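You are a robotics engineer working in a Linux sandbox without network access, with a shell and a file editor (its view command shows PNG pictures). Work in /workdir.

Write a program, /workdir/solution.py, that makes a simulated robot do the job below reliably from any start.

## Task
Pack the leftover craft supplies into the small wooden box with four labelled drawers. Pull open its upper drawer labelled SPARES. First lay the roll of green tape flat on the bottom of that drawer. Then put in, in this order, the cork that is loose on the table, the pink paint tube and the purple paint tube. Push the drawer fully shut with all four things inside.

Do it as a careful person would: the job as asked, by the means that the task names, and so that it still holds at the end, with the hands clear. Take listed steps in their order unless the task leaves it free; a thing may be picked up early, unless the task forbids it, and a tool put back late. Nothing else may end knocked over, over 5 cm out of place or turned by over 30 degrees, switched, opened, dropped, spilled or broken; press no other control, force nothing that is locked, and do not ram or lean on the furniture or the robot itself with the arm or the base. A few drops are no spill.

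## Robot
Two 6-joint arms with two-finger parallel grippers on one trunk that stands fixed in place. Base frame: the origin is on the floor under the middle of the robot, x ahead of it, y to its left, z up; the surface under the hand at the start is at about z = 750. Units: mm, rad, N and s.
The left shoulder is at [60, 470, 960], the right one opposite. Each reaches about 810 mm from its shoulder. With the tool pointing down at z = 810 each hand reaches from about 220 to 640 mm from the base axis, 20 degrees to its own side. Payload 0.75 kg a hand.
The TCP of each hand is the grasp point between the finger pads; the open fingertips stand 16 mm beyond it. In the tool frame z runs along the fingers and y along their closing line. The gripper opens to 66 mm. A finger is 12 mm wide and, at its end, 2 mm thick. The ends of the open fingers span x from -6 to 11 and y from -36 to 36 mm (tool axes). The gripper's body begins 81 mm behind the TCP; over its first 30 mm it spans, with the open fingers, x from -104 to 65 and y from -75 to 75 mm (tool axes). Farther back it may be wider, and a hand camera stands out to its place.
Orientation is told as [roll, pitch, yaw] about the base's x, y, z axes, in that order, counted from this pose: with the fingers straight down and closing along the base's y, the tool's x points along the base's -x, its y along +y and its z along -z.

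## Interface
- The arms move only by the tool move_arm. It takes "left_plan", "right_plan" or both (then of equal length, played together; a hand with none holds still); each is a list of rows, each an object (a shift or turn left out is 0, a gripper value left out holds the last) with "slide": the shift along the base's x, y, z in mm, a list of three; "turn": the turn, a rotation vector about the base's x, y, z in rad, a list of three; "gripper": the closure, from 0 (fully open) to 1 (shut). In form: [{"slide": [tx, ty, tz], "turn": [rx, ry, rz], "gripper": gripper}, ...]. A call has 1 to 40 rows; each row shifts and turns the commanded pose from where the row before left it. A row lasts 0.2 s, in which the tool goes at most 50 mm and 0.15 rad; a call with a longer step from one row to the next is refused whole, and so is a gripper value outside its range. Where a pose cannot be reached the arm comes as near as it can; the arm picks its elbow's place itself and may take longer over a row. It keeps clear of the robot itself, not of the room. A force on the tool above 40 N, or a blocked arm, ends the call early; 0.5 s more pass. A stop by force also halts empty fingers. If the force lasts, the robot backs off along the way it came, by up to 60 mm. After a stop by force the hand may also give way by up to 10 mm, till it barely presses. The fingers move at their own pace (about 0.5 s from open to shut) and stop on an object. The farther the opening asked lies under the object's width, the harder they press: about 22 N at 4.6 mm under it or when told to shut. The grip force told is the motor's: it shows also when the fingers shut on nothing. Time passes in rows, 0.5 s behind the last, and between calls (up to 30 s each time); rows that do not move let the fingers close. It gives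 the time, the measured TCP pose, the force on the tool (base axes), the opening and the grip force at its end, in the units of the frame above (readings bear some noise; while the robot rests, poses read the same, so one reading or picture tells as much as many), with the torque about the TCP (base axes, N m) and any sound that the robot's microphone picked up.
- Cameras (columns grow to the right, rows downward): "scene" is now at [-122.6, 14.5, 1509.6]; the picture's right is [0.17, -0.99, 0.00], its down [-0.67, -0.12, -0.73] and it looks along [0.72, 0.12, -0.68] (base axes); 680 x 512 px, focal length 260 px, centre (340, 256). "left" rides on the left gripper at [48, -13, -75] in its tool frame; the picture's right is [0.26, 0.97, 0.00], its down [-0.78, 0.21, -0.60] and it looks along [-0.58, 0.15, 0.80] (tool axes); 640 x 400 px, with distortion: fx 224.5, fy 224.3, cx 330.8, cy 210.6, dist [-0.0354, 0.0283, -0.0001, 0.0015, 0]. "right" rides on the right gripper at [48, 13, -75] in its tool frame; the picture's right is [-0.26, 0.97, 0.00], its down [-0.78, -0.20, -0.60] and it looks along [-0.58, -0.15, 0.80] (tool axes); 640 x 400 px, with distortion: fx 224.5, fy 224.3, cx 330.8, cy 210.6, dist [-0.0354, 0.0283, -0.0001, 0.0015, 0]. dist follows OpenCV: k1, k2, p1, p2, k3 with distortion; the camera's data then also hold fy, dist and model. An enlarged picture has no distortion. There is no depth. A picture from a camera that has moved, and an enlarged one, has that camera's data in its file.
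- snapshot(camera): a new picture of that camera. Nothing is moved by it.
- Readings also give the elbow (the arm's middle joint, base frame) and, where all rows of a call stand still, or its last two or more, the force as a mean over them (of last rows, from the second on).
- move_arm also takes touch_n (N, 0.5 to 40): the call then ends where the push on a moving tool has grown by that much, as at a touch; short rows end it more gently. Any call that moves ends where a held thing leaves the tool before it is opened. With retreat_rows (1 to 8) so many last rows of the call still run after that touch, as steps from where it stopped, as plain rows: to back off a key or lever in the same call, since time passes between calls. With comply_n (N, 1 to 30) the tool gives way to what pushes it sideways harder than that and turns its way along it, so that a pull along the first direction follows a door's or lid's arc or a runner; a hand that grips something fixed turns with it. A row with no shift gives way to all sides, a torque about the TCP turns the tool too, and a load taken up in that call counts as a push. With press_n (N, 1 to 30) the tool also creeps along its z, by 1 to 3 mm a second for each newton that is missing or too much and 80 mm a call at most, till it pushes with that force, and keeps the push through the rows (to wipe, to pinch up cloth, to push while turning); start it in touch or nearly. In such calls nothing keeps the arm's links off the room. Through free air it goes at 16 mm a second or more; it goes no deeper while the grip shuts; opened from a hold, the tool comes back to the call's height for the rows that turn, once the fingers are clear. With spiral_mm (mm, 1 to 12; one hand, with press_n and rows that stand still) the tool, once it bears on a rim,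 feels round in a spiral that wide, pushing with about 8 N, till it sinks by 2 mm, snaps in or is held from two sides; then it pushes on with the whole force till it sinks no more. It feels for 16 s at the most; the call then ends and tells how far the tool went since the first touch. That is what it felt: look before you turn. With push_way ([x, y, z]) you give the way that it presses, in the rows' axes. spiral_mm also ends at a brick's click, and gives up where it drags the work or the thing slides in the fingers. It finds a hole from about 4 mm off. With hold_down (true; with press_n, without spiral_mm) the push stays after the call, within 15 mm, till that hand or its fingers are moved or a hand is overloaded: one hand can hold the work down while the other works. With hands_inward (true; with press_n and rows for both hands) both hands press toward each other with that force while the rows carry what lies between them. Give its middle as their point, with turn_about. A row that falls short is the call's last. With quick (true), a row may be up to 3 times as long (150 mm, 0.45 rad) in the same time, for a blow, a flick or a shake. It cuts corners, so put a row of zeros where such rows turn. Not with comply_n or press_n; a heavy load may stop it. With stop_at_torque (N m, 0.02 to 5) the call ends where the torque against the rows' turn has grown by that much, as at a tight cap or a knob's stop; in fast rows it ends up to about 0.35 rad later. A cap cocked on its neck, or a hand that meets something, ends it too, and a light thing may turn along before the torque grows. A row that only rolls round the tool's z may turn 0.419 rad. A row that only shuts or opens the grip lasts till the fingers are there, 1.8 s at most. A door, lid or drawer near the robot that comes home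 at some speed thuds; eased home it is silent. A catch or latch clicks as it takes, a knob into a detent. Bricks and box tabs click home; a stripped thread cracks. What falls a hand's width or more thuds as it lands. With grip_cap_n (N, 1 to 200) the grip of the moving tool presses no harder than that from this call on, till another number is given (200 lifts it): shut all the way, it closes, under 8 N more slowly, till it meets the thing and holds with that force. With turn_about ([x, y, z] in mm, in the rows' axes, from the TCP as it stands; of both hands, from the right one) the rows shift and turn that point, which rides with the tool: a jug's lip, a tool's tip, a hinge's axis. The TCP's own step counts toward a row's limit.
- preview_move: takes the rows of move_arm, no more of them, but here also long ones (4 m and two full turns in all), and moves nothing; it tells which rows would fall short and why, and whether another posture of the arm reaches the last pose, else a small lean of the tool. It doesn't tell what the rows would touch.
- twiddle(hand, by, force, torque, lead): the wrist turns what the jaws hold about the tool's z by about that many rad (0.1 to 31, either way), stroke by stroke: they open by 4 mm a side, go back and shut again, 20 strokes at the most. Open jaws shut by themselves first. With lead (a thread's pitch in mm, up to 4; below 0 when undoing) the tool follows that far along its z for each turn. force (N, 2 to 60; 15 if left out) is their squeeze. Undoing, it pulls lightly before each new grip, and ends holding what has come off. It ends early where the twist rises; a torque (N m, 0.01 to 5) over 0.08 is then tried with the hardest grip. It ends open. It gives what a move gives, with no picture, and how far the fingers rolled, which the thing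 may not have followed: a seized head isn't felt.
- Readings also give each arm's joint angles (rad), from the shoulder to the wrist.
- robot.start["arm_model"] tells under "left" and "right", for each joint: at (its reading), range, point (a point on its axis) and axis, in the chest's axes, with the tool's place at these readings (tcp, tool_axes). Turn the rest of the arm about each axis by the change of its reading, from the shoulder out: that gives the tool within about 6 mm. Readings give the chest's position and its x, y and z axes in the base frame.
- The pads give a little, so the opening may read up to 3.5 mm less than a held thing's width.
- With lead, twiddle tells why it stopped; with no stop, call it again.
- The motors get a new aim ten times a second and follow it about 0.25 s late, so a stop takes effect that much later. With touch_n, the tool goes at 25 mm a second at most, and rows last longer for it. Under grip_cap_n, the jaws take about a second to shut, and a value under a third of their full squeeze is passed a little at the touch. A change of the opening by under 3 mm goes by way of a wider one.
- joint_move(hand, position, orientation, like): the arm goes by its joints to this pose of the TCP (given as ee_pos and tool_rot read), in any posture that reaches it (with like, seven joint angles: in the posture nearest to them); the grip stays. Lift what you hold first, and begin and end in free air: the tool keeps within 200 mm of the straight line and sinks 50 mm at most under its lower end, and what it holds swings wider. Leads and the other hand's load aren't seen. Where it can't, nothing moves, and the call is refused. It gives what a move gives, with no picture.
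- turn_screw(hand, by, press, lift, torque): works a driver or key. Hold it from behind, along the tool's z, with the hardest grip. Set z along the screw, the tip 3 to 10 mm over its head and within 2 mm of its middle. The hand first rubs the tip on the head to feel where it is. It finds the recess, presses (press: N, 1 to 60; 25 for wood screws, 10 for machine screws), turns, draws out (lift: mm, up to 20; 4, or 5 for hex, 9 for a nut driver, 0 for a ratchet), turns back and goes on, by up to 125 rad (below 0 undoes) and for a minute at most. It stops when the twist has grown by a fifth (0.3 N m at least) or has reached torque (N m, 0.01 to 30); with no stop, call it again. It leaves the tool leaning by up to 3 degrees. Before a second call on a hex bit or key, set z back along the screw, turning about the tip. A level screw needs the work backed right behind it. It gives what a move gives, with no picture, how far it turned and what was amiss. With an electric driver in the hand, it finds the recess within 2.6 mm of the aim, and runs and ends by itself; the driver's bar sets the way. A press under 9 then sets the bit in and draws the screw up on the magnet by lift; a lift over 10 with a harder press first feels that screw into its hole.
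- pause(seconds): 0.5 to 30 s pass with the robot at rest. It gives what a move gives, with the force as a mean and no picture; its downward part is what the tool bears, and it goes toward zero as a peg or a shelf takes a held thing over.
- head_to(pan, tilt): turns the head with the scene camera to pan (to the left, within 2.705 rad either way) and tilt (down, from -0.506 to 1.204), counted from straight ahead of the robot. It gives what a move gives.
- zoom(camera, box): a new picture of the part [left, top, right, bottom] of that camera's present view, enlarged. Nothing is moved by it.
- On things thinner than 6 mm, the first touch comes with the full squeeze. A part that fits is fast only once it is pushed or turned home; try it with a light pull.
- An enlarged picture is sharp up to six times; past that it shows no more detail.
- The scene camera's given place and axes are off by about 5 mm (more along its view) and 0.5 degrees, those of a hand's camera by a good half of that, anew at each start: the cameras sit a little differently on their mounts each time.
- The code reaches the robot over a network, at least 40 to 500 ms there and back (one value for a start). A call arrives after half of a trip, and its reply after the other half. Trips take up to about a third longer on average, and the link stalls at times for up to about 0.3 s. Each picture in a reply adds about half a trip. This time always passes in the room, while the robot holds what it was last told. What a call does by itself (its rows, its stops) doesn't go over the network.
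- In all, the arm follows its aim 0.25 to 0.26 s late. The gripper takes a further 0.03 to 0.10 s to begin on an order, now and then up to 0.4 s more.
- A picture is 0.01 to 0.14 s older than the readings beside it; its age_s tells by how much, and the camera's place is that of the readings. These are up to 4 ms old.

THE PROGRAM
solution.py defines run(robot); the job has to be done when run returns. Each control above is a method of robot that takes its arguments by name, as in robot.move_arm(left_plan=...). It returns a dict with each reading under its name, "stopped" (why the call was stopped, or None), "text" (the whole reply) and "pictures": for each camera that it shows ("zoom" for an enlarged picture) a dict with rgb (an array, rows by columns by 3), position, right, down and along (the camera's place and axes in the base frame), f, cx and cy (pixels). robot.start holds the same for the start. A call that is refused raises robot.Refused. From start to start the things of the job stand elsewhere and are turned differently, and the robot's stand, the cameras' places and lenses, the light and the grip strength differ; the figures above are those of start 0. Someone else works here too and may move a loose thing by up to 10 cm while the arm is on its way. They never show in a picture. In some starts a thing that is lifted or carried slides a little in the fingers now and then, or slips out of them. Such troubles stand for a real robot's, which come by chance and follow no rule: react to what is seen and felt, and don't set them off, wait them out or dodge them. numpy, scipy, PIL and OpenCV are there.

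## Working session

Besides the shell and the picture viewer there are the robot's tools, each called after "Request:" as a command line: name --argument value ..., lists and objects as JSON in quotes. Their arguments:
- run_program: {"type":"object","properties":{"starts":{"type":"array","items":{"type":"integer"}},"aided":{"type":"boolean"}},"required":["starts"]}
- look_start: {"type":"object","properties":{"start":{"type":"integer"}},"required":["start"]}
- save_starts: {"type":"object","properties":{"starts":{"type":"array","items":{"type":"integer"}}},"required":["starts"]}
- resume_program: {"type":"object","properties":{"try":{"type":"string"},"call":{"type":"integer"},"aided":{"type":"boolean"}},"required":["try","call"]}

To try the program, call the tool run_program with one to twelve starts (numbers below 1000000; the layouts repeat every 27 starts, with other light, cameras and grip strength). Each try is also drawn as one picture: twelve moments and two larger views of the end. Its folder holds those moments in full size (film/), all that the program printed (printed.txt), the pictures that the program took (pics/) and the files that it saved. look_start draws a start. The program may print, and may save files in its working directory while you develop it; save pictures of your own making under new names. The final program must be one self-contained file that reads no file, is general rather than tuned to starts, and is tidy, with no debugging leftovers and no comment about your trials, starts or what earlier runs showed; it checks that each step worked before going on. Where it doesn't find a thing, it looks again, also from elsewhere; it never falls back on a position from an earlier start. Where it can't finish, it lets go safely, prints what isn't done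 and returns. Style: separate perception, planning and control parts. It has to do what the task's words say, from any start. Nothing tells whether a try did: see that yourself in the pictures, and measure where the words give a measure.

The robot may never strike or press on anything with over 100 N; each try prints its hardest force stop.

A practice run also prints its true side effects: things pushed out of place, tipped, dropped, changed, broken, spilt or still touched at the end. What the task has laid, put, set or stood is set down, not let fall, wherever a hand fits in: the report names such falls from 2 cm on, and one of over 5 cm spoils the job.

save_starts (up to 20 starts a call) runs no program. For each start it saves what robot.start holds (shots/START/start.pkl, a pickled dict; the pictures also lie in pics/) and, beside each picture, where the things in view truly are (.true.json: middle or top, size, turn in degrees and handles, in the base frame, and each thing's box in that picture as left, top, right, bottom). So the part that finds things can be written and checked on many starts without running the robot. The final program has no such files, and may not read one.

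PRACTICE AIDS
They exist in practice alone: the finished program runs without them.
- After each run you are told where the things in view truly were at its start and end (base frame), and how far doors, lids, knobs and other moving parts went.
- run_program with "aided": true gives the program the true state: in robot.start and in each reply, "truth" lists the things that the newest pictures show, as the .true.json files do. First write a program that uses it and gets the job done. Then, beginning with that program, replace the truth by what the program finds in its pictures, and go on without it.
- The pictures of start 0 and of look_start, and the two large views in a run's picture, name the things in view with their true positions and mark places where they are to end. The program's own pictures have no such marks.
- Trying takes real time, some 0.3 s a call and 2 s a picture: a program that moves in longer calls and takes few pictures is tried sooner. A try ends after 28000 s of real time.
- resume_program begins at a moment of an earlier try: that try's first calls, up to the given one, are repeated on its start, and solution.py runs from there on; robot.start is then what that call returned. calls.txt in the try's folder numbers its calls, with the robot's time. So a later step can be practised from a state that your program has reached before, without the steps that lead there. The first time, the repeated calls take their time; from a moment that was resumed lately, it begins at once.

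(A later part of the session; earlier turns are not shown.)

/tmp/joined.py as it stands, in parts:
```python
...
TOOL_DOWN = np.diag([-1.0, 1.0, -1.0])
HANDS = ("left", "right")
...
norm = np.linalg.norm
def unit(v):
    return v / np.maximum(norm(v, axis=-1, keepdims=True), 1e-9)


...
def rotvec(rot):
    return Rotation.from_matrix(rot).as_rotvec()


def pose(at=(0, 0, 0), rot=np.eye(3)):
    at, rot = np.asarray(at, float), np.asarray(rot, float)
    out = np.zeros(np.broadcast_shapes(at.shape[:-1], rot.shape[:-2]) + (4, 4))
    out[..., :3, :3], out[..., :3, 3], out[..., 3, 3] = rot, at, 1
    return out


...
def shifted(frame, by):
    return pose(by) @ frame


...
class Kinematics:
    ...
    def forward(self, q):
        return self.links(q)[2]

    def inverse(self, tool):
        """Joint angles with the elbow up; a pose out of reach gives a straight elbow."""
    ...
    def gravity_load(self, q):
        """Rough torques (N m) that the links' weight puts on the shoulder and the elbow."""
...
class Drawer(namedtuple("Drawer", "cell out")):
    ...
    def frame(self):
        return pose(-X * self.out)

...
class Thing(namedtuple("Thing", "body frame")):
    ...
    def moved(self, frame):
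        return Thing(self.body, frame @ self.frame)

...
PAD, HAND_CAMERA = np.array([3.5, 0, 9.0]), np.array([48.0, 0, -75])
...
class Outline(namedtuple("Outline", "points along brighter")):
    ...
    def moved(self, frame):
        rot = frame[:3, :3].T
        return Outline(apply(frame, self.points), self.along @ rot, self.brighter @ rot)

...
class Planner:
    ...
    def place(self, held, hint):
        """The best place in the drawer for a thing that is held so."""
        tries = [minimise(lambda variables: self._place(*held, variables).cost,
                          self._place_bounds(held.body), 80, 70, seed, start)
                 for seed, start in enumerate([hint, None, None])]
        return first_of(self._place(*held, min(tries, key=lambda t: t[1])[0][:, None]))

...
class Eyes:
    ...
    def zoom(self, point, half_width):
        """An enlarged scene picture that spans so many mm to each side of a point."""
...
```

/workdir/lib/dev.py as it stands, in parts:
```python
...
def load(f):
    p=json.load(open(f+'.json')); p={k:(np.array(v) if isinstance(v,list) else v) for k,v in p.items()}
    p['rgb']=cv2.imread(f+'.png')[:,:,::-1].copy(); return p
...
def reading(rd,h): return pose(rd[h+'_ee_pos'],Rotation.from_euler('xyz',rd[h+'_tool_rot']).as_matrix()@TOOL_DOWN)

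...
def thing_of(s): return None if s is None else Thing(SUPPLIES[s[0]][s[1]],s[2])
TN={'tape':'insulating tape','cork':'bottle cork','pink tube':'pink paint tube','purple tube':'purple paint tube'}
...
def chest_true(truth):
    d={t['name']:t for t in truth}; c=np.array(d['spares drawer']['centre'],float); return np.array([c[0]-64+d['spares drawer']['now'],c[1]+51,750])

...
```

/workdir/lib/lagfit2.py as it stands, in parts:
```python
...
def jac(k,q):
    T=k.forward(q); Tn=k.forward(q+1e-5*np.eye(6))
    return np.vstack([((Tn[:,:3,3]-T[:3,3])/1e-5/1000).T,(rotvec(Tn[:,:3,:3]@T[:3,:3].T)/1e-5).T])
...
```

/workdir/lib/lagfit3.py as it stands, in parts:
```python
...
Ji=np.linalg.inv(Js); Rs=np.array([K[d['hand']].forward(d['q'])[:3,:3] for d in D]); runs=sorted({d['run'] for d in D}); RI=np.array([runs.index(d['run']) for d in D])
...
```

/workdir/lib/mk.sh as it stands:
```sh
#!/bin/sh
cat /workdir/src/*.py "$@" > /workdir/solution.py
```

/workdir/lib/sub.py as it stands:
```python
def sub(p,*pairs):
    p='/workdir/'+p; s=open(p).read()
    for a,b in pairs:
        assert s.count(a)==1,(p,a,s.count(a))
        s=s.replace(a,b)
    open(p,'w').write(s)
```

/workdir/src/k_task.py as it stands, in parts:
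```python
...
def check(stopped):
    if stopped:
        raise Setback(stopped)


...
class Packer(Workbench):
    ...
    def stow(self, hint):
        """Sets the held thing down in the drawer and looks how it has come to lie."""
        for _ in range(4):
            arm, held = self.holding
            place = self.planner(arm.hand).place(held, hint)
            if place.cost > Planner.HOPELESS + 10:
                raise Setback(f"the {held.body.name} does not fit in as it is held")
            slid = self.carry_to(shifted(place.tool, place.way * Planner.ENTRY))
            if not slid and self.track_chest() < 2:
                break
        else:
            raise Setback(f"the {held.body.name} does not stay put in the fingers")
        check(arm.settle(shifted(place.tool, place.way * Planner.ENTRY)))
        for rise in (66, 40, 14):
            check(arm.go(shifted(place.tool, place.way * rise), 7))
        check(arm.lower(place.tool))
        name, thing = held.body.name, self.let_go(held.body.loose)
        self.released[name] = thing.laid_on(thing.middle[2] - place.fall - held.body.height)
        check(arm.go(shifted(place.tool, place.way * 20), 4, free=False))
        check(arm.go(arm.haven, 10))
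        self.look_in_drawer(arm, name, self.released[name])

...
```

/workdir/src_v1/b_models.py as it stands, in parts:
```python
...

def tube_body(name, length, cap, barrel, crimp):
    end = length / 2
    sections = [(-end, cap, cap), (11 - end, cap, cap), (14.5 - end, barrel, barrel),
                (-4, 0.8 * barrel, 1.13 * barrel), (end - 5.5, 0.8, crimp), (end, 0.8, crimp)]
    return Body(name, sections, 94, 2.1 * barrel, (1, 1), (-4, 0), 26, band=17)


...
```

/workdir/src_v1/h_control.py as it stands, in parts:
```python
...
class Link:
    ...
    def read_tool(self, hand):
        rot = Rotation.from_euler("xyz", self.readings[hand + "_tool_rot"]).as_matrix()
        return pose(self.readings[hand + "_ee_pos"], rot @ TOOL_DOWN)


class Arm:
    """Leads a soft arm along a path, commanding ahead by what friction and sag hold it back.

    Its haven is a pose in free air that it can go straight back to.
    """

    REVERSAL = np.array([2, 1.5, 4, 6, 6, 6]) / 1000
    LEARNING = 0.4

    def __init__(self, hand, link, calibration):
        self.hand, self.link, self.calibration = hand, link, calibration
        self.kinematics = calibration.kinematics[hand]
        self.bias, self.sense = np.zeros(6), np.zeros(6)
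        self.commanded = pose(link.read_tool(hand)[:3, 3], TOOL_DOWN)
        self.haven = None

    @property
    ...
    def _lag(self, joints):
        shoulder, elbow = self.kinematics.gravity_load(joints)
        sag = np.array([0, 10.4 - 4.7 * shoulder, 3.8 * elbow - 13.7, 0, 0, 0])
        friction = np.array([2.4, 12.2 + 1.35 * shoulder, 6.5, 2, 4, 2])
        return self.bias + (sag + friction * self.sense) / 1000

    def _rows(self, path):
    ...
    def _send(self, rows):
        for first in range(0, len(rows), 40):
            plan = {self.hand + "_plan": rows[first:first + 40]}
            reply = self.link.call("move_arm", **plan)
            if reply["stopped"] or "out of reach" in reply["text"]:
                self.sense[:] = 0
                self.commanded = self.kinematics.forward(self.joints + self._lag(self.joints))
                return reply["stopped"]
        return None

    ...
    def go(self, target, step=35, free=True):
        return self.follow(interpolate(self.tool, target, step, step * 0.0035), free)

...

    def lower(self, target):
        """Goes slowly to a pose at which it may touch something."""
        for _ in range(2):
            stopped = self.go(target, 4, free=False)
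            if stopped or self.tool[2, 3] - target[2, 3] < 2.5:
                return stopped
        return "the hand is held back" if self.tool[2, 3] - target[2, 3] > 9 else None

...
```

```bash
cd /workdir; cat > lib/lagfit4.py <<'EOF'
src=open('/workdir/lib/lagfit3.py').read().split('def run(modes')[0]; exec(src)
ST={r:pickle.load(open('/workdir/shots/%d/start.pkl'%int(r[5:]),'rb')) for r in runs}
for r,s in ST.items(): print(r,[(s[h+'_ee_pos'],s[h+'_tool_rot']) for h in HANDS])
# what the program took for the commanded start pose, against the reading
off=np.zeros((N,6)); B=np.zeros((N,6,6))
for n,d in enumerate(D):
    k=K[d['hand']]; T0=reading(ST[d['run']],d['hand']); q0=k.inverse(T0); J0=jac(k,q0)
    J0t=np.vstack([J0[:3],T0[:3,:3].T@J0[3:]])
    M=Ji[n]@np.block([[np.eye(3),np.zeros((3,3))],[np.zeros((3,3)),Rs[n]]])
    if not OLD: pass
    else: off[n]=M@np.r_[0,0,0,rotvec(T0[:3,:3].T@TOOL_DOWN)]*1000
    B[n]=-M@J0t
    d['q0']=q0
print('start joints',D[0]['q0'],K[D[0]['hand']].gravity_load(D[0]['q0']))
def run(start_joints,extra=()):
    cols=[];names=[]
    def add(n,c): cols.append(c.ravel()); names.append(n)
    E=np.eye(6)
    for j in range(6): add('s%d'%(j+1),S[:,j,None]*E[j])
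    add('gs2',(S[:,1]*G[:,0])[:,None]*E[1])
    add('g2',G[:,0,None]*E[1]); add('g3',G[:,1,None]*E[2])
    if 'c' in extra:
        for j in (1,2,4): add('c%d'%(j+1),np.ones((N,1))*E[j])
    if 't' in extra: add('t4',tq[:,3,2,None]*E[3]); add('t5',tq[:,4,2,None]*E[4])
    for j in start_joints: add('L0_%d'%(j+1),B[:,:,j])
    A=np.column_stack(cols); m=(abs(S)>0.9).ravel(); y=(lag-off).ravel(); wt=np.ones(m.sum())
    for _ in range(8):
        c=np.linalg.lstsq(A[m]*wt[:,None],y[m]*wt,rcond=None)[0]; r=y[m]-A[m]@c; wt=1/np.sqrt(np.maximum(1,abs(r)/4))
    r=(y-A@c).reshape(N,6); mm=m.reshape(N,6)
    print(extra,np.array([r[mm[:,j],j].std() for j in range(6)]),dict(zip(names,np.round(c,2).tolist())))
run((1,2,4),'ct'); run((1,2,4),'t'); run((1,2,4),''); run((1,2),'')
EOF
sed -i '1i OLD=True' lib/lagfit4.py; python3 lib/lagfit4.py 025
```

```text
352
start213 [([271.8, 101.6, 1094.8], [0.011, 0.007, -0.002]), ([275.7, -89.4, 1095.7], [-0.009, 0.005, 0.0])]
start217 [([272.4, 100.0, 1095.3], [0.011, 0.007, -0.002]), ([266.1, -114.6, 1095.5], [-0.011, 0.005, 0.002])]
start218 [([268.4, 110.4, 1095.6], [0.01, 0.005, -0.002]), ([276.4, -88.1, 1094.9], [-0.012, 0.003, -0.002])]
start221 [([277.7, 86.1, 1095.5], [0.011, 0.006, 0.0]), ([345.5, -236.6, 1095.8], [-0.007, 0.009, 0.0])]
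start joints [-1.05  0.25  1.12 -0.    1.78 -1.05] (np.float64(6.006719676300401), np.float64(3.4148807281011826))
ct [3.14 4.36 6.83 5.34 5.37 6.1 ] {'s1': 3.12, 's2': 7.92, 's3': 7.74, 's4': 3.61, 's5': 4.39, 's6': 4.53, 'gs2': 1.74, 'g2': -2.99, 'g3': -3.33, 'c2': -3.64, 'c3': 2.1, 'c5': 1.9, 't4': -8.23, 't5': -3.22, 'L0_2': -15.49, 'L0_3': -8.28, 'L0_5': 2.18}
t [3.17 4.39 6.8  5.41 5.32 6.19] {'s1': 3.12, 's2': 9.85, 's3': 7.77, 's4': 3.71, 's5': 4.08, 's6': 4.76, 'gs2': 1.52, 'g2': -3.44, 'g3': -2.43, 't4': -9.54, 't5': -3.05, 'L0_2': -15.94, 'L0_3': -6.36, 'L0_5': 0.62}
 [3.1  4.42 6.86 5.91 5.43 6.12] {'s1': 3.09, 's2': 9.57, 's3': 7.75, 's4': 4.14, 's5': 4.11, 's6': 4.57, 'gs2': 1.54, 'g2': -3.41, 'g3': -2.71, 'L0_2': -15.29, 'L0_3': -7.82, 'L0_5': 1.56}
 [3.1  4.39 6.88 6.11 5.43 6.18] {'s1': 3.06, 's2': 10.11, 's3': 7.88, 's4': 4.25, 's5': 4.2, 's6': 4.71, 'gs2': 1.49, 'g2': -3.33, 'g3': -2.64, 'L0_2': -15.49, 'L0_3': -6.34}
```

```bash
cd /workdir; for f in $(grep -l STOPPED runs/0[12][0-9]*/trace.txt | tail -6); do echo == $f; grep -m1 -A9 STOPPED $f | grep -E "STOPPED| err |opening" | cut -c1-150 | sed -E 's/ +/ /g'; done
```

```text
== runs/015_start10/trace.txt
129 STOPPED stopped in row 1 (right hand): the force on the tool passed its limit at 40 N (the readings are from after the stop); the commanded pose i
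129 take<pack opening 0 -> 22.6 tcp [ -59.7 -199. 16.6]
130 recover opening 66.0 -> 65.6 tcp [-277.8 471.9 335.2]
131 recover opening 30.3 -> 30.8 tcp [ -58.9 -198.9 17.2]
132 recover r 9 [ -76.6 -198.8 83.1] err [ 0.3 -1.6 -3.6] 0.4 F [13.7, 11.7, -6.4] w 30.8 el 1.53 
133 travel<park r 17 [-258.3 -569.3 331. ] err [ 3.2 -5.7 -3.4] 1.2 F [11.9, -1.6, 5.5] w 30.8 el 1.86 
== runs/015_start12/trace.txt
122 STOPPED stopped in row 1 (right hand): the force on the tool passed its limit at 40 N (the readings are from after the stop); the commanded pose i
122 take<pack opening 0 -> 22.9 tcp [ -75.6 -199.2 19.7]
123 recover opening 66.0 -> 65.9 tcp [-213.5 516. 330.9]
124 recover opening 30.5 -> 30.3 tcp [ -76.4 -198.4 19.4]
125 recover r 9 [ -98.9 -198.7 82.5] err [-1.3 -1. -2. ] 0.9 F [6.7, 5.0, -8.4] w 30.7 el 1.98 
126 travel<park r 16 [-220.2 -523. 331. ] err [ 0.9 -5.1 -1.3] 1.6 F [-0.4, 0.2, -8.9] w 30.7 el 1.84 
== runs/021_start123/trace.txt
202 STOPPED stopped in row 5 (left hand): the force on the tool passed its limit at 40 N (the readings are from after the stop); the commanded pose is
202 set_down<pack l 8 [-151.8 -17.7 11.7] err [-3.7 -8.3 30.9] 2.2 F [-1.5, 1.9, 0.4] w 32.5 el 1.95 stopped in row 5 (left hand): the force on the
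204 let_go<set_down opening 62 -> 61.6 tcp [-155.5 -25.9 42.6]
205 set_down<pack l 5 [-187.4 13.3 40. ] err [ 0.3 -1.3 0.6] 0.2 F [6.2, -8.8, -10.9] w 61.6 el 2.13 
206 travel<travel l 21 [-220.3 469.4 331.3] err [-0.8 14.9 -0.5] 4.0 F [3.8, -0.2, -7.3] w 61.6 el 1.82 
== runs/023_start217/trace.txt
157 STOPPED stopped in row 5 (right hand): the force on the tool passed its limit at 40 N (the readings are from after the stop); the commanded pose i
157 take<pack r 5 [-102.5 -291. 14.8] err [-5.8 1.5 2.9] 1.2 F [1.7, 2.0, -0.2] w 34.9 el 2.16 stopped in row 5 (right hand): the force on the to
159 retreat opening 42.8 -> 43.0 tcp [-108.6 -289.6 17.9]
160 retreat r 7 [-136.8 -291.5 60.4] err [ 0.3 0.5 -1.6] 0.3 F [9.7, 8.4, -9.1] w 43.0 el 2.24 
161 travel<park r 18 [-216.9 -568.9 331.3] err [ 2.5 -13.3 -5. ] 4.8 F [0.3, 1.0, -9.8] w 43.0 el 1.85 
```

```bash
cd /workdir; cat > solution.py <<'EOF'
def run(robot):
    print({k: robot.start[k] for k in ("right_ee_pos", "right_tool_rot", "right_force", "right_gripper_width")})
    robot.snapshot(camera="right")
    robot.zoom(camera="scene", box=[283, 215, 397, 301])
EOF
```

```text
(no output)
```

Request:
resume_program --try "022_start202" --call 168

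```text
start 202: the program ran to its end; ended at 295 s after 2 calls; force stops 0; side effects: tube purple is still touched; picture: runs/027_start202/film.png
truly, at the start (base frame, mm): spares drawer middle [594.0, -1.0, 867.0], slid to 0.0 (shut 0.0, open 95.0); insulating tape middle [275.0, 202.0, 759.0], turned -91.0 degrees; bottle cork middle [411.0, 269.0, 766.0], turned -74.0 degrees; pink paint tube middle [484.0, -149.0, 754.0], turned -90.0 degrees; purple paint tube middle [454.0, -240.0, 755.0], turned -90.0 degrees; pink paint tube cap middle [440.0, -149.0, 757.0], turned -90.0 degrees; purple paint tube cap middle [409.0, -240.0, 758.0], turned -90.0 degrees; tubes drawer middle [594.0, 101.0, 867.0], slid to 0.0 (shut 0.0, open 95.0); mini drawer chest middle [600.0, 50.0, 835.0], turned -90.0 degrees; kitchen scale tare button middle [522.0, 271.0, 769.0], slid to -0.0 (shut 0.0, open 2.0); corks drawer middle [594.0, 101.0, 785.0], slid to 0.0 (shut 0.0, open 95.0)
truly, at the end (base frame, mm): spares drawer middle [521.0, -4.0, 867.0], slid to 94.1 (shut 0.0, open 95.0); insulating tape middle [518.0, 2.0, 854.0], turned -153.0 degrees; bottle cork middle [518.0, -2.0, 860.0], turned -75.0 degrees; pink paint tube middle [532.0, 23.0, 871.0], turned 112.0 degrees; purple paint tube middle [504.0, -6.0, 916.0], turned -94.0 degrees; purple paint tube cap middle [459.0, -2.0, 916.0], turned -94.0 degrees; orange paint tube middle [609.0, 83.0, 850.0], turned -86.0 degrees; tubes drawer middle [608.0, 103.0, 867.0], slid to 0.0 (shut 0.0, open 95.0); mini drawer chest middle [617.0, 53.0, 835.0], turned -86.0 degrees; sticks drawer middle [615.0, 2.0, 785.0], slid to 0.0 (shut 0.0, open 95.0); green paint tube middle [606.0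, 123.0, 849.0], turned -86.0 degrees; bottle cork middle [583.0, 122.0, 779.0], turned -86.0 degrees; corks drawer middle [608.0, 103.0, 785.0], slid to 0.0 (shut 0.0, open 95.0); mixing cup middle [685.0, -155.0, 780.0], turned -90.0 degrees; kitchen scale tare button middle [522.0, 271.0, 769.0], slid to -0.0 (shut 0.0, open 2.0); dial middle [730.0, 185.0, 798.0], turned to 0.0 degrees (shut 0.0, open 355.0)
truly, parts that move: spares drawer slides from 0 (shut) to 95 (open) mm: 0 at the start, 0 to 94.1 on the way, 94.1 at the end; tubes drawer slides from 0 (shut) to 95 (open) mm: 0 at the start, 0 to 0 on the way, 0 at the end; kitchen scale tare button slides from 0 (shut) to 2 (open) mm: -0 at the start, -0 to -0 on the way, -0 at the end; corks drawer slides from 0 (shut) to 95 (open) mm: 0 at the start, 0 to 0 on the way, 0 at the end; sticks drawer slides from 0 (shut) to 95 (open) mm: 0 at the start, 0 to 0 on the way, 0 at the end; dial turns from 0 (shut) to 355 (open) degrees: 0 at the start, 0 to 0 on the way, 0 at the end; banding wheel plate turns from 0 (shut) to 360 (open) degrees: -0 at the start, -0 to -0 on the way, -0 at the end
{'right_ee_pos': [464.7, -6.2, 923.5], 'right_tool_rot': [-0.138, 0.361, 3.058], 'right_force': [-18.8, -18.9, 5.8], 'right_gripper_width': 14.2}
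```

```bash
cd /workdir; lib/mk.sh; grep -n "def seen_in_hand" -A22 src/e_supplies.py; cat > lib/inhand.py <<'EOF'
exec(open('/workdir/lib/dev.py').read())
np.set_printoptions(precision=1)
rows=[]
for f in sorted(glob.glob('/workdir/runs/0[12][0-9]*/log.pkl')):
    if int(f[14:17])<16: continue
    L=pickle.load(open(f,'rb'))
    if not any(e['truth'] for e in L): continue
    try: c0=chest_true([e['truth'] for e in L if e['truth'] and any(t['name']=='spares drawer' for t in e['truth'])][0])
    except Exception as x: continue
    for e in L:
        if not e['tag'].startswith('look_in_hand') or not e['truth'] or not e['fits']: continue
        name=e['fits'][0][0][0]
        if 'tube' not in name: continue
        d={t['name']:np.array(t['centre'],float) for t in e['truth'] if 'centre' in t}
        if TN[name] not in d or TN[name]+' cap' not in d: continue
        tool=e['tools'][e['cam']]
        if tool[2,3]<170: continue
        mid=d[TN[name]]-c0; ax=unit(d[TN[name]]-d[TN[name]+' cap']); tail=mid+ax*48
        out=[]
        for t in (e['fits'][0][0],e['fits'][0][1]):
            th=thing_of(t).moved(tool); a=th.frame[:3,:3]@th.body.posture[:,2]
            out+= [tail-(th.middle+a*48), [np.degrees(np.arcsin(ax[2])-np.arcsin(a[2]))]]
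        g=e['fits'][0][0][2]; st=unit(HAND_CAMERA-PAD)@g[:3,2]
        if norm(out[0])>25: continue
        rows.append(np.r_[st,np.concatenate(out)])
        print(f[14:26],e['n'],name[:4],e['cam'][0],'steep %.2f'%st,'nominal tail err',out[0],'tilt %.1f'%out[1][0],'| fit',out[2],'tilt %.1f'%out[3][0],'q %.2f'%e['fits'][0][2])
R=np.array(rows)
for m in (R[:,0]>0.9,R[:,0]<=0.9): print(m.sum(),np.median(R[m],0),R[m].std(0))
EOF
python3 lib/inhand.py | tail -50
```

```text
209:def seen_in_hand(view, held):
210-    """How a thing lies in the fingers: as it did, unless it clearly shows to have slid."""
211-    stayed = fit_thing([view], held, pose(PAD), (2, 2, 2, 0.05, 0.08, 0.05))
212-    slid = fit_thing([view], held, pose(PAD), (14, 2, 14, 0.05, 0.6, 0.05))
213-    clearly = (slid.quality > max(0.55, stayed.quality + 0.14)
214-               and slid.quality * slid.in_view > max(0.2, 1.15 * stayed.quality * stayed.in_view))
215-    return slid.thing if clearly else held
216-
217-
218-def clutter(view):
219-    """Points of the table that the picture shows covered by something other than wood."""
220-    points = grid(np.arange(-480, 280, 2.0), np.arange(-680, 680, 2.0), [0])
221-    pixels = view.project(points).reshape(-1, 680, 2)
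222-    odd = np.any(np.abs(sample(view.tones, pixels)[..., 1:] - (0.32, 0.58)) > 0.27, axis=-1)
223-    odd = cv2.morphologyEx(np.uint8(odd & view.shows(pixels)), cv2.MORPH_OPEN, np.ones((5, 5)))
224-    return points[odd.ravel() > 0]
225-
018_start105 160 purp r steep 0.46 nominal tail err [ 3.6  1.5 -1.7] tilt -0.2 | fit [ 4.5  3.6 -5.5] tilt -2.7 q 0.39
018_start105 163 purp r steep 0.10 nominal tail err [ 6.2  0.8 23.9] tilt 22.9 | fit [ 8.2  5.2 23.4] tilt 23.0 q 0.61
018_start106 130 pink r steep 1.00 nominal tail err [ 1.2  0.3 -1.1] tilt -0.0 | fit [ 2.3  2.6 -4.3] tilt -2.2 q 0.79
018_start106 162 purp r steep 0.99 nominal tail err [ 2.6 -0.2  0.8] tilt 0.4 | fit [ 2.5  1.6 -3.1] tilt -3.9 q 0.65
018_start107 126 pink r steep 1.00 nominal tail err [ 1.5 -0.2 -1.7] tilt -0.9 | fit [ 2.   0.4 -7.8] tilt -5.4 q 0.79
018_start107 158 purp r steep 0.49 nominal tail err [ 2.3  1.4 -0.4] tilt 0.7 | fit [ 2.9  2.8 -1.5] tilt 1.6 q 0.47
018_start108 129 pink r steep 0.19 nominal tail err [ 5.  -1.  -0.2] tilt 0.9 | fit [ 6.1 -5.9 -4.3] tilt -0.7 q 0.46
018_start108 183 purp l steep 0.59 nominal tail err [ 0.9 -1.2  1.1] tilt 0.4 | fit [-0.4 -2.   1.1] tilt -1.4 q 0.42
018_start109 130 pink r steep 1.00 nominal tail err [ 2.3 -1.9 -1.5] tilt 0.2 | fit [ 2.3  0.8 -6.8] tilt -3.3 q 0.81
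018_start109 162 purp r steep 0.98 nominal tail err [ 2.5 -1.  -0.1] tilt 0.2 | fit [ 3.5 -0.3 -5.5] tilt -4.3 q 0.65
018_start110 162 pink r steep 0.20 nominal tail err [ 3.1  0.5 -1.6] tilt 0.2 | fit [ 5.2 -3.6 -3.5] tilt 0.1 q 0.46
018_start110 534 purp r steep 0.17 nominal tail err [ 2.7 -0.4 -1.7] tilt -0.2 | fit [ 6.  -3.  -0.9] tilt 1.5 q 0.50
018_start116 128 pink r steep 0.84 nominal tail err [-4.6  0.5 -0.8] tilt 1.6 | fit [-8.1 -0.7  3.7] tilt 4.7 q 0.71
018_start116 159 purp r steep 0.59 nominal tail err [ 2.6  6.2 -0.2] tilt 0.6 | fit [ 0.4  3.9 -1.6] tilt -2.4 q 0.46
019_start111 224 pink l steep 0.79 nominal tail err [  4.7 -12.6 -20.8] tilt -11.3 | fit [ -0.9  -4.8 -18.4] tilt -9.7 q 0.44
019_start111 277 purp r steep 0.97 nominal tail err [ 0.4  2.6 -1.2] tilt 0.2 | fit [-0.8  4.2 -3.8] tilt -3.8 q 0.74
019_start112 488 pink l steep 0.61 nominal tail err [ 1.5  4.  -2.2] tilt -0.3 | fit [ 2.9  1.1 -5.1] tilt -0.6 q 0.46
019_start112 544 purp l steep 0.58 nominal tail err [-0.5  1.7 -1.1] tilt 0.0 | fit [-2.8 -1.  -0.4] tilt -0.1 q 0.39
019_start113 198 pink r steep 0.84 nominal tail err [  3.8   3.8 -16.7] tilt -17.2 | fit [  5.7   0.6 -10.8] tilt -13.5 q 0.28
019_start113 231 purp r steep 1.00 nominal tail err [3.1 0.1 0.4] tilt 0.6 | fit [ 3.8  1.2 -5.4] tilt -3.9 q 0.69
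019_start115 130 pink r steep 0.50 nominal tail err [ 3.3 -0.8 -2.7] tilt -1.2 | fit [ 1.1  0.5 -1.4] tilt -1.6 q 0.39
019_start115 161 purp r steep 0.60 nominal tail err [ -2.    5.  -10.2] tilt -3.4 | fit [ -3.7   5.4 -13.7] tilt -7.1 q 0.23
019_start117 158 pink r steep 0.77 nominal tail err [ 3.8 -3.2 -7.4] tilt -5.3 | fit [ 4.7 -2.4 -5.2] tilt -1.7 q 0.42
019_start117 212 purp r steep 0.50 nominal tail err [ 7.3 -2.2 20.5] tilt 18.2 | fit [ 4.3 -0.3 16.3] tilt 15.9 q 0.32
019_start117 249 purp r steep 0.99 nominal tail err [ 0.  -0.3  4.3] tilt 3.1 | fit [ 0.2 -1.   2. ] tilt 2.0 q 0.58
019_start117 251 purp r steep 0.96 nominal tail err [ 2.9  0.1 -7.4] tilt -4.6 | fit [ 3.  -0.8 -6.1] tilt -3.5 q 0.77
019_start118 131 pink r steep 0.46 nominal tail err [ 3.2  1.5 -0.4] tilt 0.5 | fit [ 1.9  2.5 -2.4] tilt -2.7 q 0.40
019_start118 162 purp r steep 0.93 nominal tail err [ 3.3 -0.6  5.5] tilt 6.5 | fit [ 1.9  1.  -0.9] tilt 2.0 q 0.68
019_start119 246 pink r steep 0.69 nominal tail err [ -6.9   3.3 -15. ] tilt -6.6 | fit [ -7.    0.6 -20.7] tilt -12.0 q 0.39
019_start119 303 purp r steep 0.97 nominal tail err [ 2.3 -4.9  2.7] tilt 0.6 | fit [ 1.  -4.6  1.8] tilt 2.3 q 0.64
020_start120 213 pink r steep 0.98 nominal tail err [ 2.3  1.6 -2.8] tilt -0.6 | fit [ 1.1  2.4 -4.9] tilt -5.0 q 0.82
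020_start120 266 purp r steep 0.75 nominal tail err [ 2.  -0.8 -0.5] tilt 0.2 | fit [1.1 1.3 0.2] tilt -1.2 q 0.50
020_start124 231 purp r steep 0.98 nominal tail err [ 3.3  0.6 -2.9] tilt 0.4 | fit [ 1.7  2.1 -6.1] tilt -3.7 q 0.71
021_start112 245 pink l steep 0.60 nominal tail err [ 4.1  0.9 -1.4] tilt 0.5 | fit [ 2.7 -0.1 -0. ] tilt 0.5 q 0.52
021_start112 300 purp l steep 0.57 nominal tail err [ 3.8  2.4 -1. ] tilt 0.3 | fit [2.  0.1 0.2] tilt -0.0 q 0.46
021_start114 241 pink l steep 0.96 nominal tail err [-2.7 13.1 -3.3] tilt -0.9 | fit [-5.3 16.4  2.1] tilt 2.8 q 0.74
021_start114 320 purp l steep 0.61 nominal tail err [-3.8  8.2  1.6] tilt 0.8 | fit [-5.4  7.   1.8] tilt -0.4 q 0.40
021_start121 178 pink r steep 0.94 nominal tail err [-2.8 -1.1 11.2] tilt 8.0 | fit [-2.7  0.7  5.3] tilt 4.2 q 0.62
021_start121 180 pink r steep 0.99 nominal tail err [ 0.5  1.9 -5. ] tilt -5.5 | fit [ 0.1  2.2 -5.4] tilt -6.4 q 0.82
021_start121 235 purp r steep 0.98 nominal tail err [ 2.3 -0.  -0.9] tilt -0.6 | fit [ 1.9  1.4 -4.2] tilt -4.2 q 0.61
021_start123 335 purp r steep 0.60 nominal tail err [ 3.7 -0.7 -2.6] tilt -0.5 | fit [ 2.   0.7 -2.3] tilt -1.8 q 0.44
021_start125 174 pink r steep 0.99 nominal tail err [ 3.4 -1.2 -0.8] tilt 0.5 | fit [ 1.5  2.5 -3.8] tilt -3.2 q 0.82
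021_start125 269 purp r steep 0.83 nominal tail err [-4.1  7.2 -8. ] tilt -11.5 | fit [-3.   2.7 -2.6] tilt -8.5 q 0.43
021_start126 134 pink r steep 0.95 nominal tail err [ 1.2 -3.  13.9] tilt 9.0 | fit [-3.3 -2.1  8. ] tilt 5.5 q 0.58
021_start126 136 pink r steep 1.00 nominal tail err [ 1.  2. -6.] tilt -6.5 | fit [ 1.4  2.5 -6.2] tilt -5.3 q 0.79
021_start126 169 purp r steep 0.48 nominal tail err [ 7.9 -6.1 15. ] tilt 5.6 | fit [ 9.8 -6.  12.6] tilt 4.3 q 0.18
021_start128 129 pink r steep 0.37 nominal tail err [ 9.  -1.3 13. ] tilt 13.2 | fit [8.5 2.6 8.9] tilt 9.3 q 0.38
021_start128 161 purp r steep 0.97 nominal tail err [-3.5 -0.5  7. ] tilt 1.8 | fit [-4.3 -0.8  1.7] tilt -0.6 q 0.59
27 [ 1.   2.3 -0.2 -0.8  0.4  1.6  1.2 -4.4 -3.5] [0.  1.9 3.  4.6 3.3 2.2 3.9 4.2 3.3]
41 [ 0.5  3.1  0.5 -1.2  0.3  2.7  0.1 -1.5 -0.1] [0.2 3.2 3.5 7.9 6.4 4.  3.1 7.5 6.1]
```

```bash
cd /workdir; cat > lib/bias.py <<'EOF'
exec(open('/workdir/lib/dev.py').read())
np.set_printoptions(precision=1)
import collections
G=collections.defaultdict(list)
for f in sorted(glob.glob('/workdir/runs/0[12][0-9]*/log.pkl')):
    if not 15<int(f[14:17])<22: continue
    L=pickle.load(open(f,'rb'))
    T=[t for e in L if e['truth'] for t in e['truth'] if t['name']=='spares drawer']
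    if not T: continue
    c0=chest_true([T[0]]); cl=chest_true([T[-1]])
    if norm(c0-cl)>2: continue
    for e in L:
        if not e['truth'] or not e['fits'] or e['fits'][0][1] is None: continue
        name=e['fits'][0][1][0]
        d={t['name']:np.array(t['centre'],float)-c0 for t in e['truth'] if 'centre' in t}
        if TN[name] not in d: continue
        if e['tag'].startswith('look_in_hand'):
            tool=e['tools'][e['cam']]
            if tool[2,3]<170: continue
            th=thing_of(e['fits'][0][0]).moved(tool); k='hand '+e['cam']
        elif e['tag'].startswith('look_at'): th=thing_of(e['fits'][0][1]); k='table '+e['cam']
        elif e['cam']=='zoom': th=thing_of(e['fits'][0][1]); k='drawer'
        else: continue
        err=d[TN[name]]-th.middle
        if norm(err)<9:
            row=list(err)
            if 'tube' in name and TN[name]+' cap' in d:
                a=th.frame[:3,:3]@th.body.posture[:,2]; row+=[err@a,(d[TN[name]+' cap']-th.middle)@a]
            else: row+=[np.nan]*2
            G[name,k].append(row)
for k in sorted(G): A=np.array(G[k]); print(k,len(A),np.nanmedian(A,0),np.nanstd(A,0))
print([t for e in L if e['truth'] for t in e['truth'] if 'pink' in t['name']][:2])
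EOF
python3 lib/bias.py 2>/dev/null
```

```text
('cork', 'drawer') 18 [ 0.1  0.7 -1.5  nan  nan] [2.1 1.9 1.7 nan nan]
('cork', 'hand left') 18 [ 0.9  1.1 -0.1  nan  nan] [1.  2.6 2.2 nan nan]
('cork', 'hand right') 5 [ 0.5 -0.6  0.5  nan  nan] [1.5 1.  1.4 nan nan]
('cork', 'table left') 81 [ 0.8 -0.1  0.   nan  nan] [1.4 1.4 0.2 nan nan]
('cork', 'table right') 10 [ 0.4 -0.5 -0.5  nan  nan] [1.2 1.4 0.2 nan nan]
('pink tube', 'drawer') 22 [ 2.8  0.2 -0.7  nan  nan] [1.6 1.6 1.9 nan nan]
('pink tube', 'hand left') 2 [  3.6  -0.3  -1.8   4.  -40.6] [0.4 1.1 0.  0.3 0.1]
('pink tube', 'hand right') 21 [  3.    0.7  -1.7   3.4 -40.7] [2.7 1.6 1.9 2.9 2.8]
('pink tube', 'table left') 4 [  3.7   0.3  -1.    3.7 -40.8] [0.3 0.4 0.  0.3 0.6]
('pink tube', 'table right') 68 [  3.9   1.3  -1.    4.  -40.2] [1.9 0.9 0.  1.6 1.6]
('purple tube', 'drawer') 18 [ 2.6  0.9 -1.1  nan  nan] [1.7 1.5 2.6 nan nan]
('purple tube', 'hand left') 4 [  2.1  -1.2  -1.2   2.5 -42.3] [1.1 1.1 0.9 1.3 1.6]
('purple tube', 'hand right') 25 [  2.3   0.8  -0.4   2.5 -42.6] [2.1 1.7 2.9 2.8 2.7]
('purple tube', 'table left') 10 [  2.1   0.   -0.9   2.  -42.7] [1.3 0.8 0.  2.2 2.3]
('purple tube', 'table right') 162 [  2.8   1.2  -0.9   2.9 -41.7] [2.3 1.2 0.  2.3 2.7]
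('tape', 'drawer') 31 [ 1.2 -0.1 -2.8  nan  nan] [1.  1.2 0.8 nan nan]
('tape', 'hand left') 29 [0.3 0.2 0.1 nan nan] [1.7 2.1 1.6 nan nan]
('tape', 'hand right') 2 [ 2.8 -2.7  0.4  nan  nan] [0.1 0.8 1.1 nan nan]
('tape', 'table left') 66 [ 1.5 -0.2 -0.5  nan  nan] [1.2 1.5 0.  nan nan]
('tape', 'table right') 8 [-0.6 -2.6 -0.5  nan  nan] [0.8 1.6 0.  nan nan]
[{'name': 'pink paint tube', 'centre': [484.0, -149.0, 754.0], 'size': [19.0, 13.0, 93.0], 'yaw': -90.0, 'tilt': 86, 'foot_top_z': [744.0, 764.0]}, {'name': 'pink paint tube', 'centre': [484.0, -149.0, 754.0], 'size': [19.0, 13.0, 93.0], 'yaw': -90.0, 'tilt': 86, 'foot_top_z': [744.0, 764.0]}]
```

```bash
cd /workdir; sed -n 1,208p src/e_supplies.py; python3 -c "
import json
for t in json.load(open('shots/213/pics/000_scene.true.json')):
    if 'tube' in str(t.get('name')): print(t)
" 2>&1 | cut -c1-220 | head
```

```text
# =================================================================================================
# Perception: the supplies
# =================================================================================================

# How a part's tones differ from those around it; None stands for any difference.
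GREEN, PALE, PAINTED = np.float32([[0, -3.5, 0], [0, 0, -4], [0, 1.8, -1.8]])
LIT, SHINY = np.float32([[3, 0, -7], [3, -4, -7]])
ANY_TONE = np.array([6, 10, 10], np.float32)
COMPASS = circle(1, 0, 24)[:, :2]


def visible_parts(body, in_shade=False):
    """Convex parts of a body, each with the cue by which its outline shows."""
    first, last = body.sections[[0, -1], 0]
    if body.name == "tape":
        return [(body.loft(99, 32), GREEN), (body.ring(last, 24, 0.66), -GREEN)]
    if body.name == "cork":
        ends = [body.ring(first), body.ring(last)]
        top = max(ends, key=lambda ring: ring[0, 2])
        return [(np.vstack(ends), None)] + [(top, LIT if in_shade else None)] * body.round
    metal = SHINY if in_shade else PALE
    return [(body.loft(45, 16, span=(first + 14.5, last)), metal),
            (body.loft(99, 12, span=(first, first + 11)), metal),
            (body.loft(99, 16, span=(first + 17.5, -4.3)), PAINTED)]


def coloured(view, name):
    """The pixels that may belong to a supply (of a tube, to its painted band)."""
    red, yellow = view.tones[..., 1], view.tones[..., 2]
    if name == "tape":
        return (red < -0.04) & (yellow > 0.15)
    if name == "pink tube":
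        return (red > 0.4) & (red < 1.1) & (red + yellow > 0.22) & (yellow < 0.12)
    if name == "purple tube":
        return (red - yellow > 0.35) & (red + yellow < 0.22)
    return (red > 0.1) & (red < 0.8) & (yellow > 0.3) & (yellow < 1.0)


def outline_match(view, parts, frames):
    """For each pose, the length of the outlines: as far as edges show, as in view, and in all."""
    scale = view.scale_at(frames[:, :3, 3].mean(axis=0))
    matched = in_view = total = 0
    for points, cue in parts:
        pixels = view.project(apply(frames, points)).astype(np.float32)
        corners = np.take_along_axis(pixels, (pixels @ COMPASS.T).argmax(axis=1)[..., None], 1)
        sides = np.roll(corners, -1, axis=1) - corners
        spots = corners[:, :, None] + sides[:, :, None] * (np.arange(5)[:, None] + 0.5) / 5
        outward = unit(sides[:, :, None, ::-1] * [1, -1])
        length = norm(sides, axis=-1)[..., None] / 5
        shown = view.shows(spots) * length
        for reach, weight in ((max(1.2, 0.8 * scale), 0.65), (max(2.5, 2.2 * scale), 0.35)):
            inside, outside, beyond = (sample(view.tones, spots + k * reach * outward)
                                       for k in (-1, 1, 3))
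            if cue is None:
                drift = (outside - beyond) * ANY_TONE
                edge = (np.tanh(norm((inside - outside) * ANY_TONE - drift, axis=-1))
                        - 0.4 * np.tanh(norm(drift, axis=-1) / 2))
            else:
                edge = np.tanh((inside - outside) @ cue)
            matched = matched + weight * np.sum(edge * shown, axis=(1, 2))
        in_view, total = in_view + shown.sum(axis=(1, 2)), total + 5 * length.sum(axis=(1, 2))
    return np.array([matched, in_view, total])


Found = namedtuple("Found", "thing quality in_view")


def fit_thing(views, thing, pivot, reach, drawer=None):
    """Twists a thing about a pivot frame, by up to reach (six numbers), to suit the views.

    With a drawer, the thing is taken to lie in it or on it, and not within its walls.
    """
    parts, reach = visible_parts(thing.body, drawer is not None), np.array(reach, float)
    free = np.flatnonzero(reach)
    lengths = [outline_match(view, parts, thing.frame[None])[2] for view in views]

    def frames(shares):
        change = np.zeros((shares.shape[1], 6))
        change[:, free] = shares.T * reach[free]
        return pivot @ twist(change) @ inv(pivot) @ thing.frame

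    def match(shares):
        return np.mean([outline_match(view, parts, frames(shares)) / length
                        for view, length in zip(views, lengths)], axis=0)

    def cost(shares):
        matched, in_view, _ = match(shares)
        depth = drawer.intrusion(apply(frames(shares), thing.body.points[::3])) if drawer else 0
        return 100 * (0.25 * in_view - matched) + 2 * np.maximum(depth - 2, 0)

    best = minimise(cost, [(-1, 1)] * len(free), 30 * len(free), 6 * len(free) + 8)[0][:, None]
    matched, in_view, total = match(best)[:, 0]
    return Found(Thing(thing.body, frames(best)[0]), matched / max(in_view, 0.05),
                 in_view / max(total, 1))


def cork_likeness(view, thing):
    """How well the shading suits a cork on wood: paler where it faces up, dark at its foot."""
    body, rot = thing.body, thing.frame[:3, :3] @ thing.body.posture
    first, last = body.sections[[0, -1], 0]
    side = body.loft(6, 12, span=(first + 3, last - 3))
    ends = [body.ring(place, 12, 0.5) for place in (first, last)]
    points = apply(thing.frame, np.vstack([side] + ends))
    normals = np.vstack([circle(1, 0, 12)] * (len(side) // 12) + [-Z] * 12 + [Z] * 12) @ rot.T
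    sight = unit(view.frame[:3, 3] - points)
    seen = (np.sum(normals * sight, axis=1) > 0.3) & view.shows(view.project(points))
    pixels = view.project(thing.points)
    around = pixels[(pixels @ COMPASS.T).argmax(axis=0)] + 7 * view.scale_at(points[0]) * COMPASS
    around = around[view.shows(around)]
    if seen.sum() < 8 or len(around) < 8:
        return 0.0
    up = np.clip(normals[seen, 2:], 0, 1)
    heights = points[seen, 2] - points[:, 2].min()
    upright = np.array([-1.05, 0.1, 0.08]) + np.outer(heights, 0.031 * X)
    expected = up * (0, -0.04, -0.12) + (1 - up) * upright
    outside = sample(view.tones, around)
    wood = np.median(outside, axis=0)

    def agreement(errors):
        return np.mean(np.exp(-np.sum((errors / (0.35, 0.12, 0.12)) ** 2, axis=1)))

    inside = sample(view.tones, view.project(points[seen])) - wood
    return agreement(outside - wood) * agreement(inside - expected)


def cork_spots(view, scale, sense):
    """Pixels of cork-sized patches that are lighter (sense 1) or darker than what is around."""
    def blur(image, sigma):
        return cv2.GaussianBlur(image.astype(np.float32), (0, 0), sigma * scale)

    known, wooden, size = view.hidden == 0, coloured(view, "cork"), int(24 * scale) | 1
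    bold = sense * (blur(view.light, 3.5) - blur(view.light * known, 14) / (blur(known, 14) + 1e-6))
    bold *= (blur(wooden, 3.5) > 0.85) * (blur(known, 3.5) > 0.95)
    if sense < 0:
        bold *= blur(wooden | ~known, 14) ** 4
    rows, columns = np.nonzero((bold == cv2.dilate(bold, np.ones((size, size)))) & (bold > 0.08))
    return np.column_stack([columns, rows])[np.argsort(-bold[rows, columns])]


def spots_of(view, name, scale, in_shade=False):
    """Pixels around which a supply may be, the likeliest first."""
    if name == "cork":
        return cork_spots(view, scale, 1 if in_shade else -1)
    size = int(5 * scale) | 1
    mask = np.uint8(coloured(view, name) & (view.hidden == 0))
    mask = cv2.morphologyEx(mask, cv2.MORPH_CLOSE, np.ones((size, size)))
    _, _, stats, _ = cv2.connectedComponentsWithStats(mask)
    blobs = stats[1:][stats[1:, 4] > 40 * scale ** 2]
    blobs = blobs[np.argsort(-blobs[:, 4])]
    return blobs[:, :2] + blobs[:, 2:4] / 2


def fit_level(view, body, pixel, level):
    """Fits a body that rests on a level to what shows around a pixel."""
    pivot = pose(view.on_level(pixel, level + body.height))
    reach = 8 if body.band else 18
    return fit_thing([view], Thing(body, pivot @ pose(X * body.band)), pivot,
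                     (reach, reach, 0, 0, 0, 0 if body.round else 3.6))


def best_of(matches):
    return max(filter(None, matches), key=lambda match: match.quality, default=None)


def merit(found):
    """Ranks a thing's postures; lying, it has one more freedom by which to suit a picture."""
    return found.quality * found.in_view * (1 if found.thing.body.round else 0.95)


def search_level(view, name, level, allowed):
    """The best match for a supply that rests on a level, where allowed(point) holds."""
    spots = spots_of(view, name, view.scale_at(view.on_level(view.centre, level)))
    spots = [pixel for pixel in spots if norm((pixel - view.centre) / view.focal) < 1.2
             and allowed(view.on_level(pixel, level))]
    matches = []
    for pixel in spots[:8]:
        found = max((fit_level(view, body, pixel, level) for body in SUPPLIES[name]), key=merit)
        shading = min(1, 4 * cork_likeness(view, found.thing)) if name == "cork" else 1
        matches.append(found._replace(quality=found.quality * found.in_view * shading))
    return best_of(matches)


def search_drawer(views, name, drawer):
    """The best match for a supply that lies anyhow in a drawer; the first view is from above."""
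    body, view, level = SUPPLIES[name][0], views[0], drawer.floor + 25
    matches = []
    for pixel in spots_of(view, name, view.scale_at(drawer.mouth.mean(axis=0) - Z * 35), True)[:2]:
        spot = view.on_level(pixel, level + body.height)
        slant = turn(np.cross(Z, unit(view.frame[:3, 3] - spot)))
        rot = np.eye(3) if body.round else fit_level(view, body, pixel, level).thing.frame[:3, :3]
        for yaw, roll in [(0, 0)] if body.round else grid((0, np.pi), (0, np.pi / 2)):
            start = pose(spot, rot @ turn(Z * yaw) @ turn(X * roll)) @ pose(X * body.band)
            found = fit_thing(views, Thing(body, start), pose(spot, slant @ rot),
                              (12, 12, 42, 0.85, 0.85, 0 if body.round else 0.4), drawer)
            odds = 0.85 if found.thing.points[:, 2].max() > drawer.rim else 1
            matches.append(found._replace(quality=found.quality * np.sqrt(found.in_view) * odds))
    return best_of(matches)


def sticks_out(view, thing, drawer):
    """Whether a tube reaches above the rim; what does is lit like the top of the chest."""
    ends = thing.points[thing.points[:, 2] > drawer.rim]
    top = grid((10, 20, 30), drawer.cell[0] + np.array([-20, 0, 20]), [CHEST_HEIGHT])
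    return len(ends) > 0 and (np.percentile(sample(view.light, view.project(ends)), 85)
                              > np.median(sample(view.light, view.project(top))) - 0.2)


Traceback (most recent call last):
  File "<string>", line 4, in <module>
    if 'tube' in str(t.get('name')): print(t)
                     ^^^^^
AttributeError: 'str' object has no attribute 'get'
```

```bash
cd /workdir; python3 - <<'EOF'
exec(open('lib/sub.py').read())
sub('src/b_models.py',
("""(-4, 0.8 * barrel, 1.13 * barrel), (end - 5.5, 0.8, crimp), (end, 0.8, crimp)]""",
"""(-4, 0.8 * barrel, 1.13 * barrel), (end - 5.5, 0.8, crimp),
                (end + CRIMP_EDGE, 0.8, crimp)]"""),
("def tube_body(","CRIMP_EDGE = 2.5  # A tube's striped edge, which hardly shows against wood.\n\n\ndef tube_body("))
sub('src/e_supplies.py',("span=(first + 14.5, last))","span=(first + 14.5, last - CRIMP_EDGE))"))
sub('src/h_control.py',
("""    LEARNING = 0.4
""","""    AT_REST = np.array([0, 0.25, 0.3, 0, 0, 0])
    LEARNING = 0.4
"""),
("""        self.bias, self.sense = np.zeros(6), np.zeros(6)
        self.commanded = pose(link.read_tool(hand)[:3, 3], TOOL_DOWN)
        self.haven = None
""","""        self.bias, self.haven = np.zeros(6), None
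        self._take_stock()
"""),
("""        sag = np.array([0, 10.4 - 4.7 * shoulder, 3.8 * elbow - 13.7, 0, 0, 0])
        friction = np.array([2.4, 12.2 + 1.35 * shoulder, 6.5, 2, 4, 2])
        return self.bias + (sag + friction * self.sense) / 1000
""","""        sag = np.array([0, -3.3 * shoulder, -2.6 * elbow, 0, 0, 0])
        friction = np.array([3, 10 + 1.5 * shoulder, 7.9, 4.2, 4.2, 4.7])
        return self.bias + (sag + friction * self.sense) / 1000

    def _take_stock(self):
        \"\"\"Reckons the commanded pose of a resting arm from its readings.\"\"\"
        self.sense = self.AT_REST
        self.commanded = self.kinematics.forward(self.joints + self._lag(self.joints))
"""),
("""                self.sense[:] = 0
                self.commanded = self.kinematics.forward(self.joints + self._lag(self.joints))
                return""","""                self._take_stock()
                return"""),
("""        self.sense[:] = 0
        return self._send""","""        self.sense = np.zeros(6)
        return self._send"""),
("""    def lower(self, target):""","""    def descend(self, target):
        \"\"\"Goes a short way down to a pose at which it should not touch anything yet.\"\"\"
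        stopped = self.go(target, 7)
        return stopped or (self.CAUGHT if self.tool[2, 3] - target[2, 3] > 5.5 else None)

    def lower(self, target):"""),
("""        return "the hand is held back" if self.tool""","""        return self.CAUGHT if self.tool"""),
("""    LEARNING = 0.4
""","""    LEARNING, CAUGHT = 0.4, "the hand is held back"
"""))
sub('src/k_task.py',("""        for rise in (66, 40, 14):
            check(arm.go(shifted(place.tool, place.way * rise), 7))""","""        for rise in (70, 56, 42, 28, 14):
            check(arm.descend(shifted(place.tool, place.way * rise)))"""))
EOF
cat lib/feas.py
```

```text
exec(open('lib/dev.py').read())
import time
mode=sys.argv[1]; r=np.random.default_rng(int(sys.argv[2])); bad=0; N=int(sys.argv[3]); t=time.time()
fixed=[(600,50,'cork',1,-52,37,-81),(650,50,'pink tube',0,-43,-145,129),(600,50,'pink tube',0,70,-199,-45)] if mode=='drop' else []
for i in range(N):
    cx,cy=[(600,0),(600,50),(600,50),(600,100),(650,50),(650,100),(550,50)][r.integers(7)]
    while 1:
        if mode=='move':
            n=r.choice(['pink tube','pink tube','purple tube','cork','tape']); k=0; a=r.uniform(0,7); d=r.uniform(50,100)
            x,y={'pink tube':(-48,-200),'purple tube':(-78,-291),'cork':(r.uniform(-120,-45),r.uniform(30,150)),'tape':(r.uniform(-200,-150),r.uniform(100,220))}[n]+d*np.array([np.cos(a),np.sin(a)]); yaw=r.uniform(-20,20)
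        else:
            n=r.choice(['pink tube','cork']); k=int(n=='cork'); x,y=r.uniform(-200,40),r.uniform(-260,200); yaw=r.uniform(-180,180)
        if i<len(fixed): cx,cy,n,k,x,y,yaw=fixed[i]
        b=SUPPLIES[n][k]; th=Thing(b,flat_pose(x,y,b.height,deg(yaw)))
        if box_distance(th.points,(0,-105,-50),(140,105,170)).min()>8: break
    cal=nominal(cx,cy); room=Room(cal.base(),Drawer(CELLS[2],14.),[],[],np.zeros((0,3)))
    p=plan_aside([Planner(h,cal,room) for h in HANDS],th)
    if p is None or i<len(fixed): print(mode,cx,cy,n,'%.0f %.0f yaw %.0f'%(x,y,yaw),p and '%.0f skew %.0f'%(p.cost,np.degrees(angle_between(p.reach,inv(p.grasp)))),flush=True)
    bad+=p is None
print(mode,'none',bad,'of',N,'%.0f s'%(time.time()-t))
```

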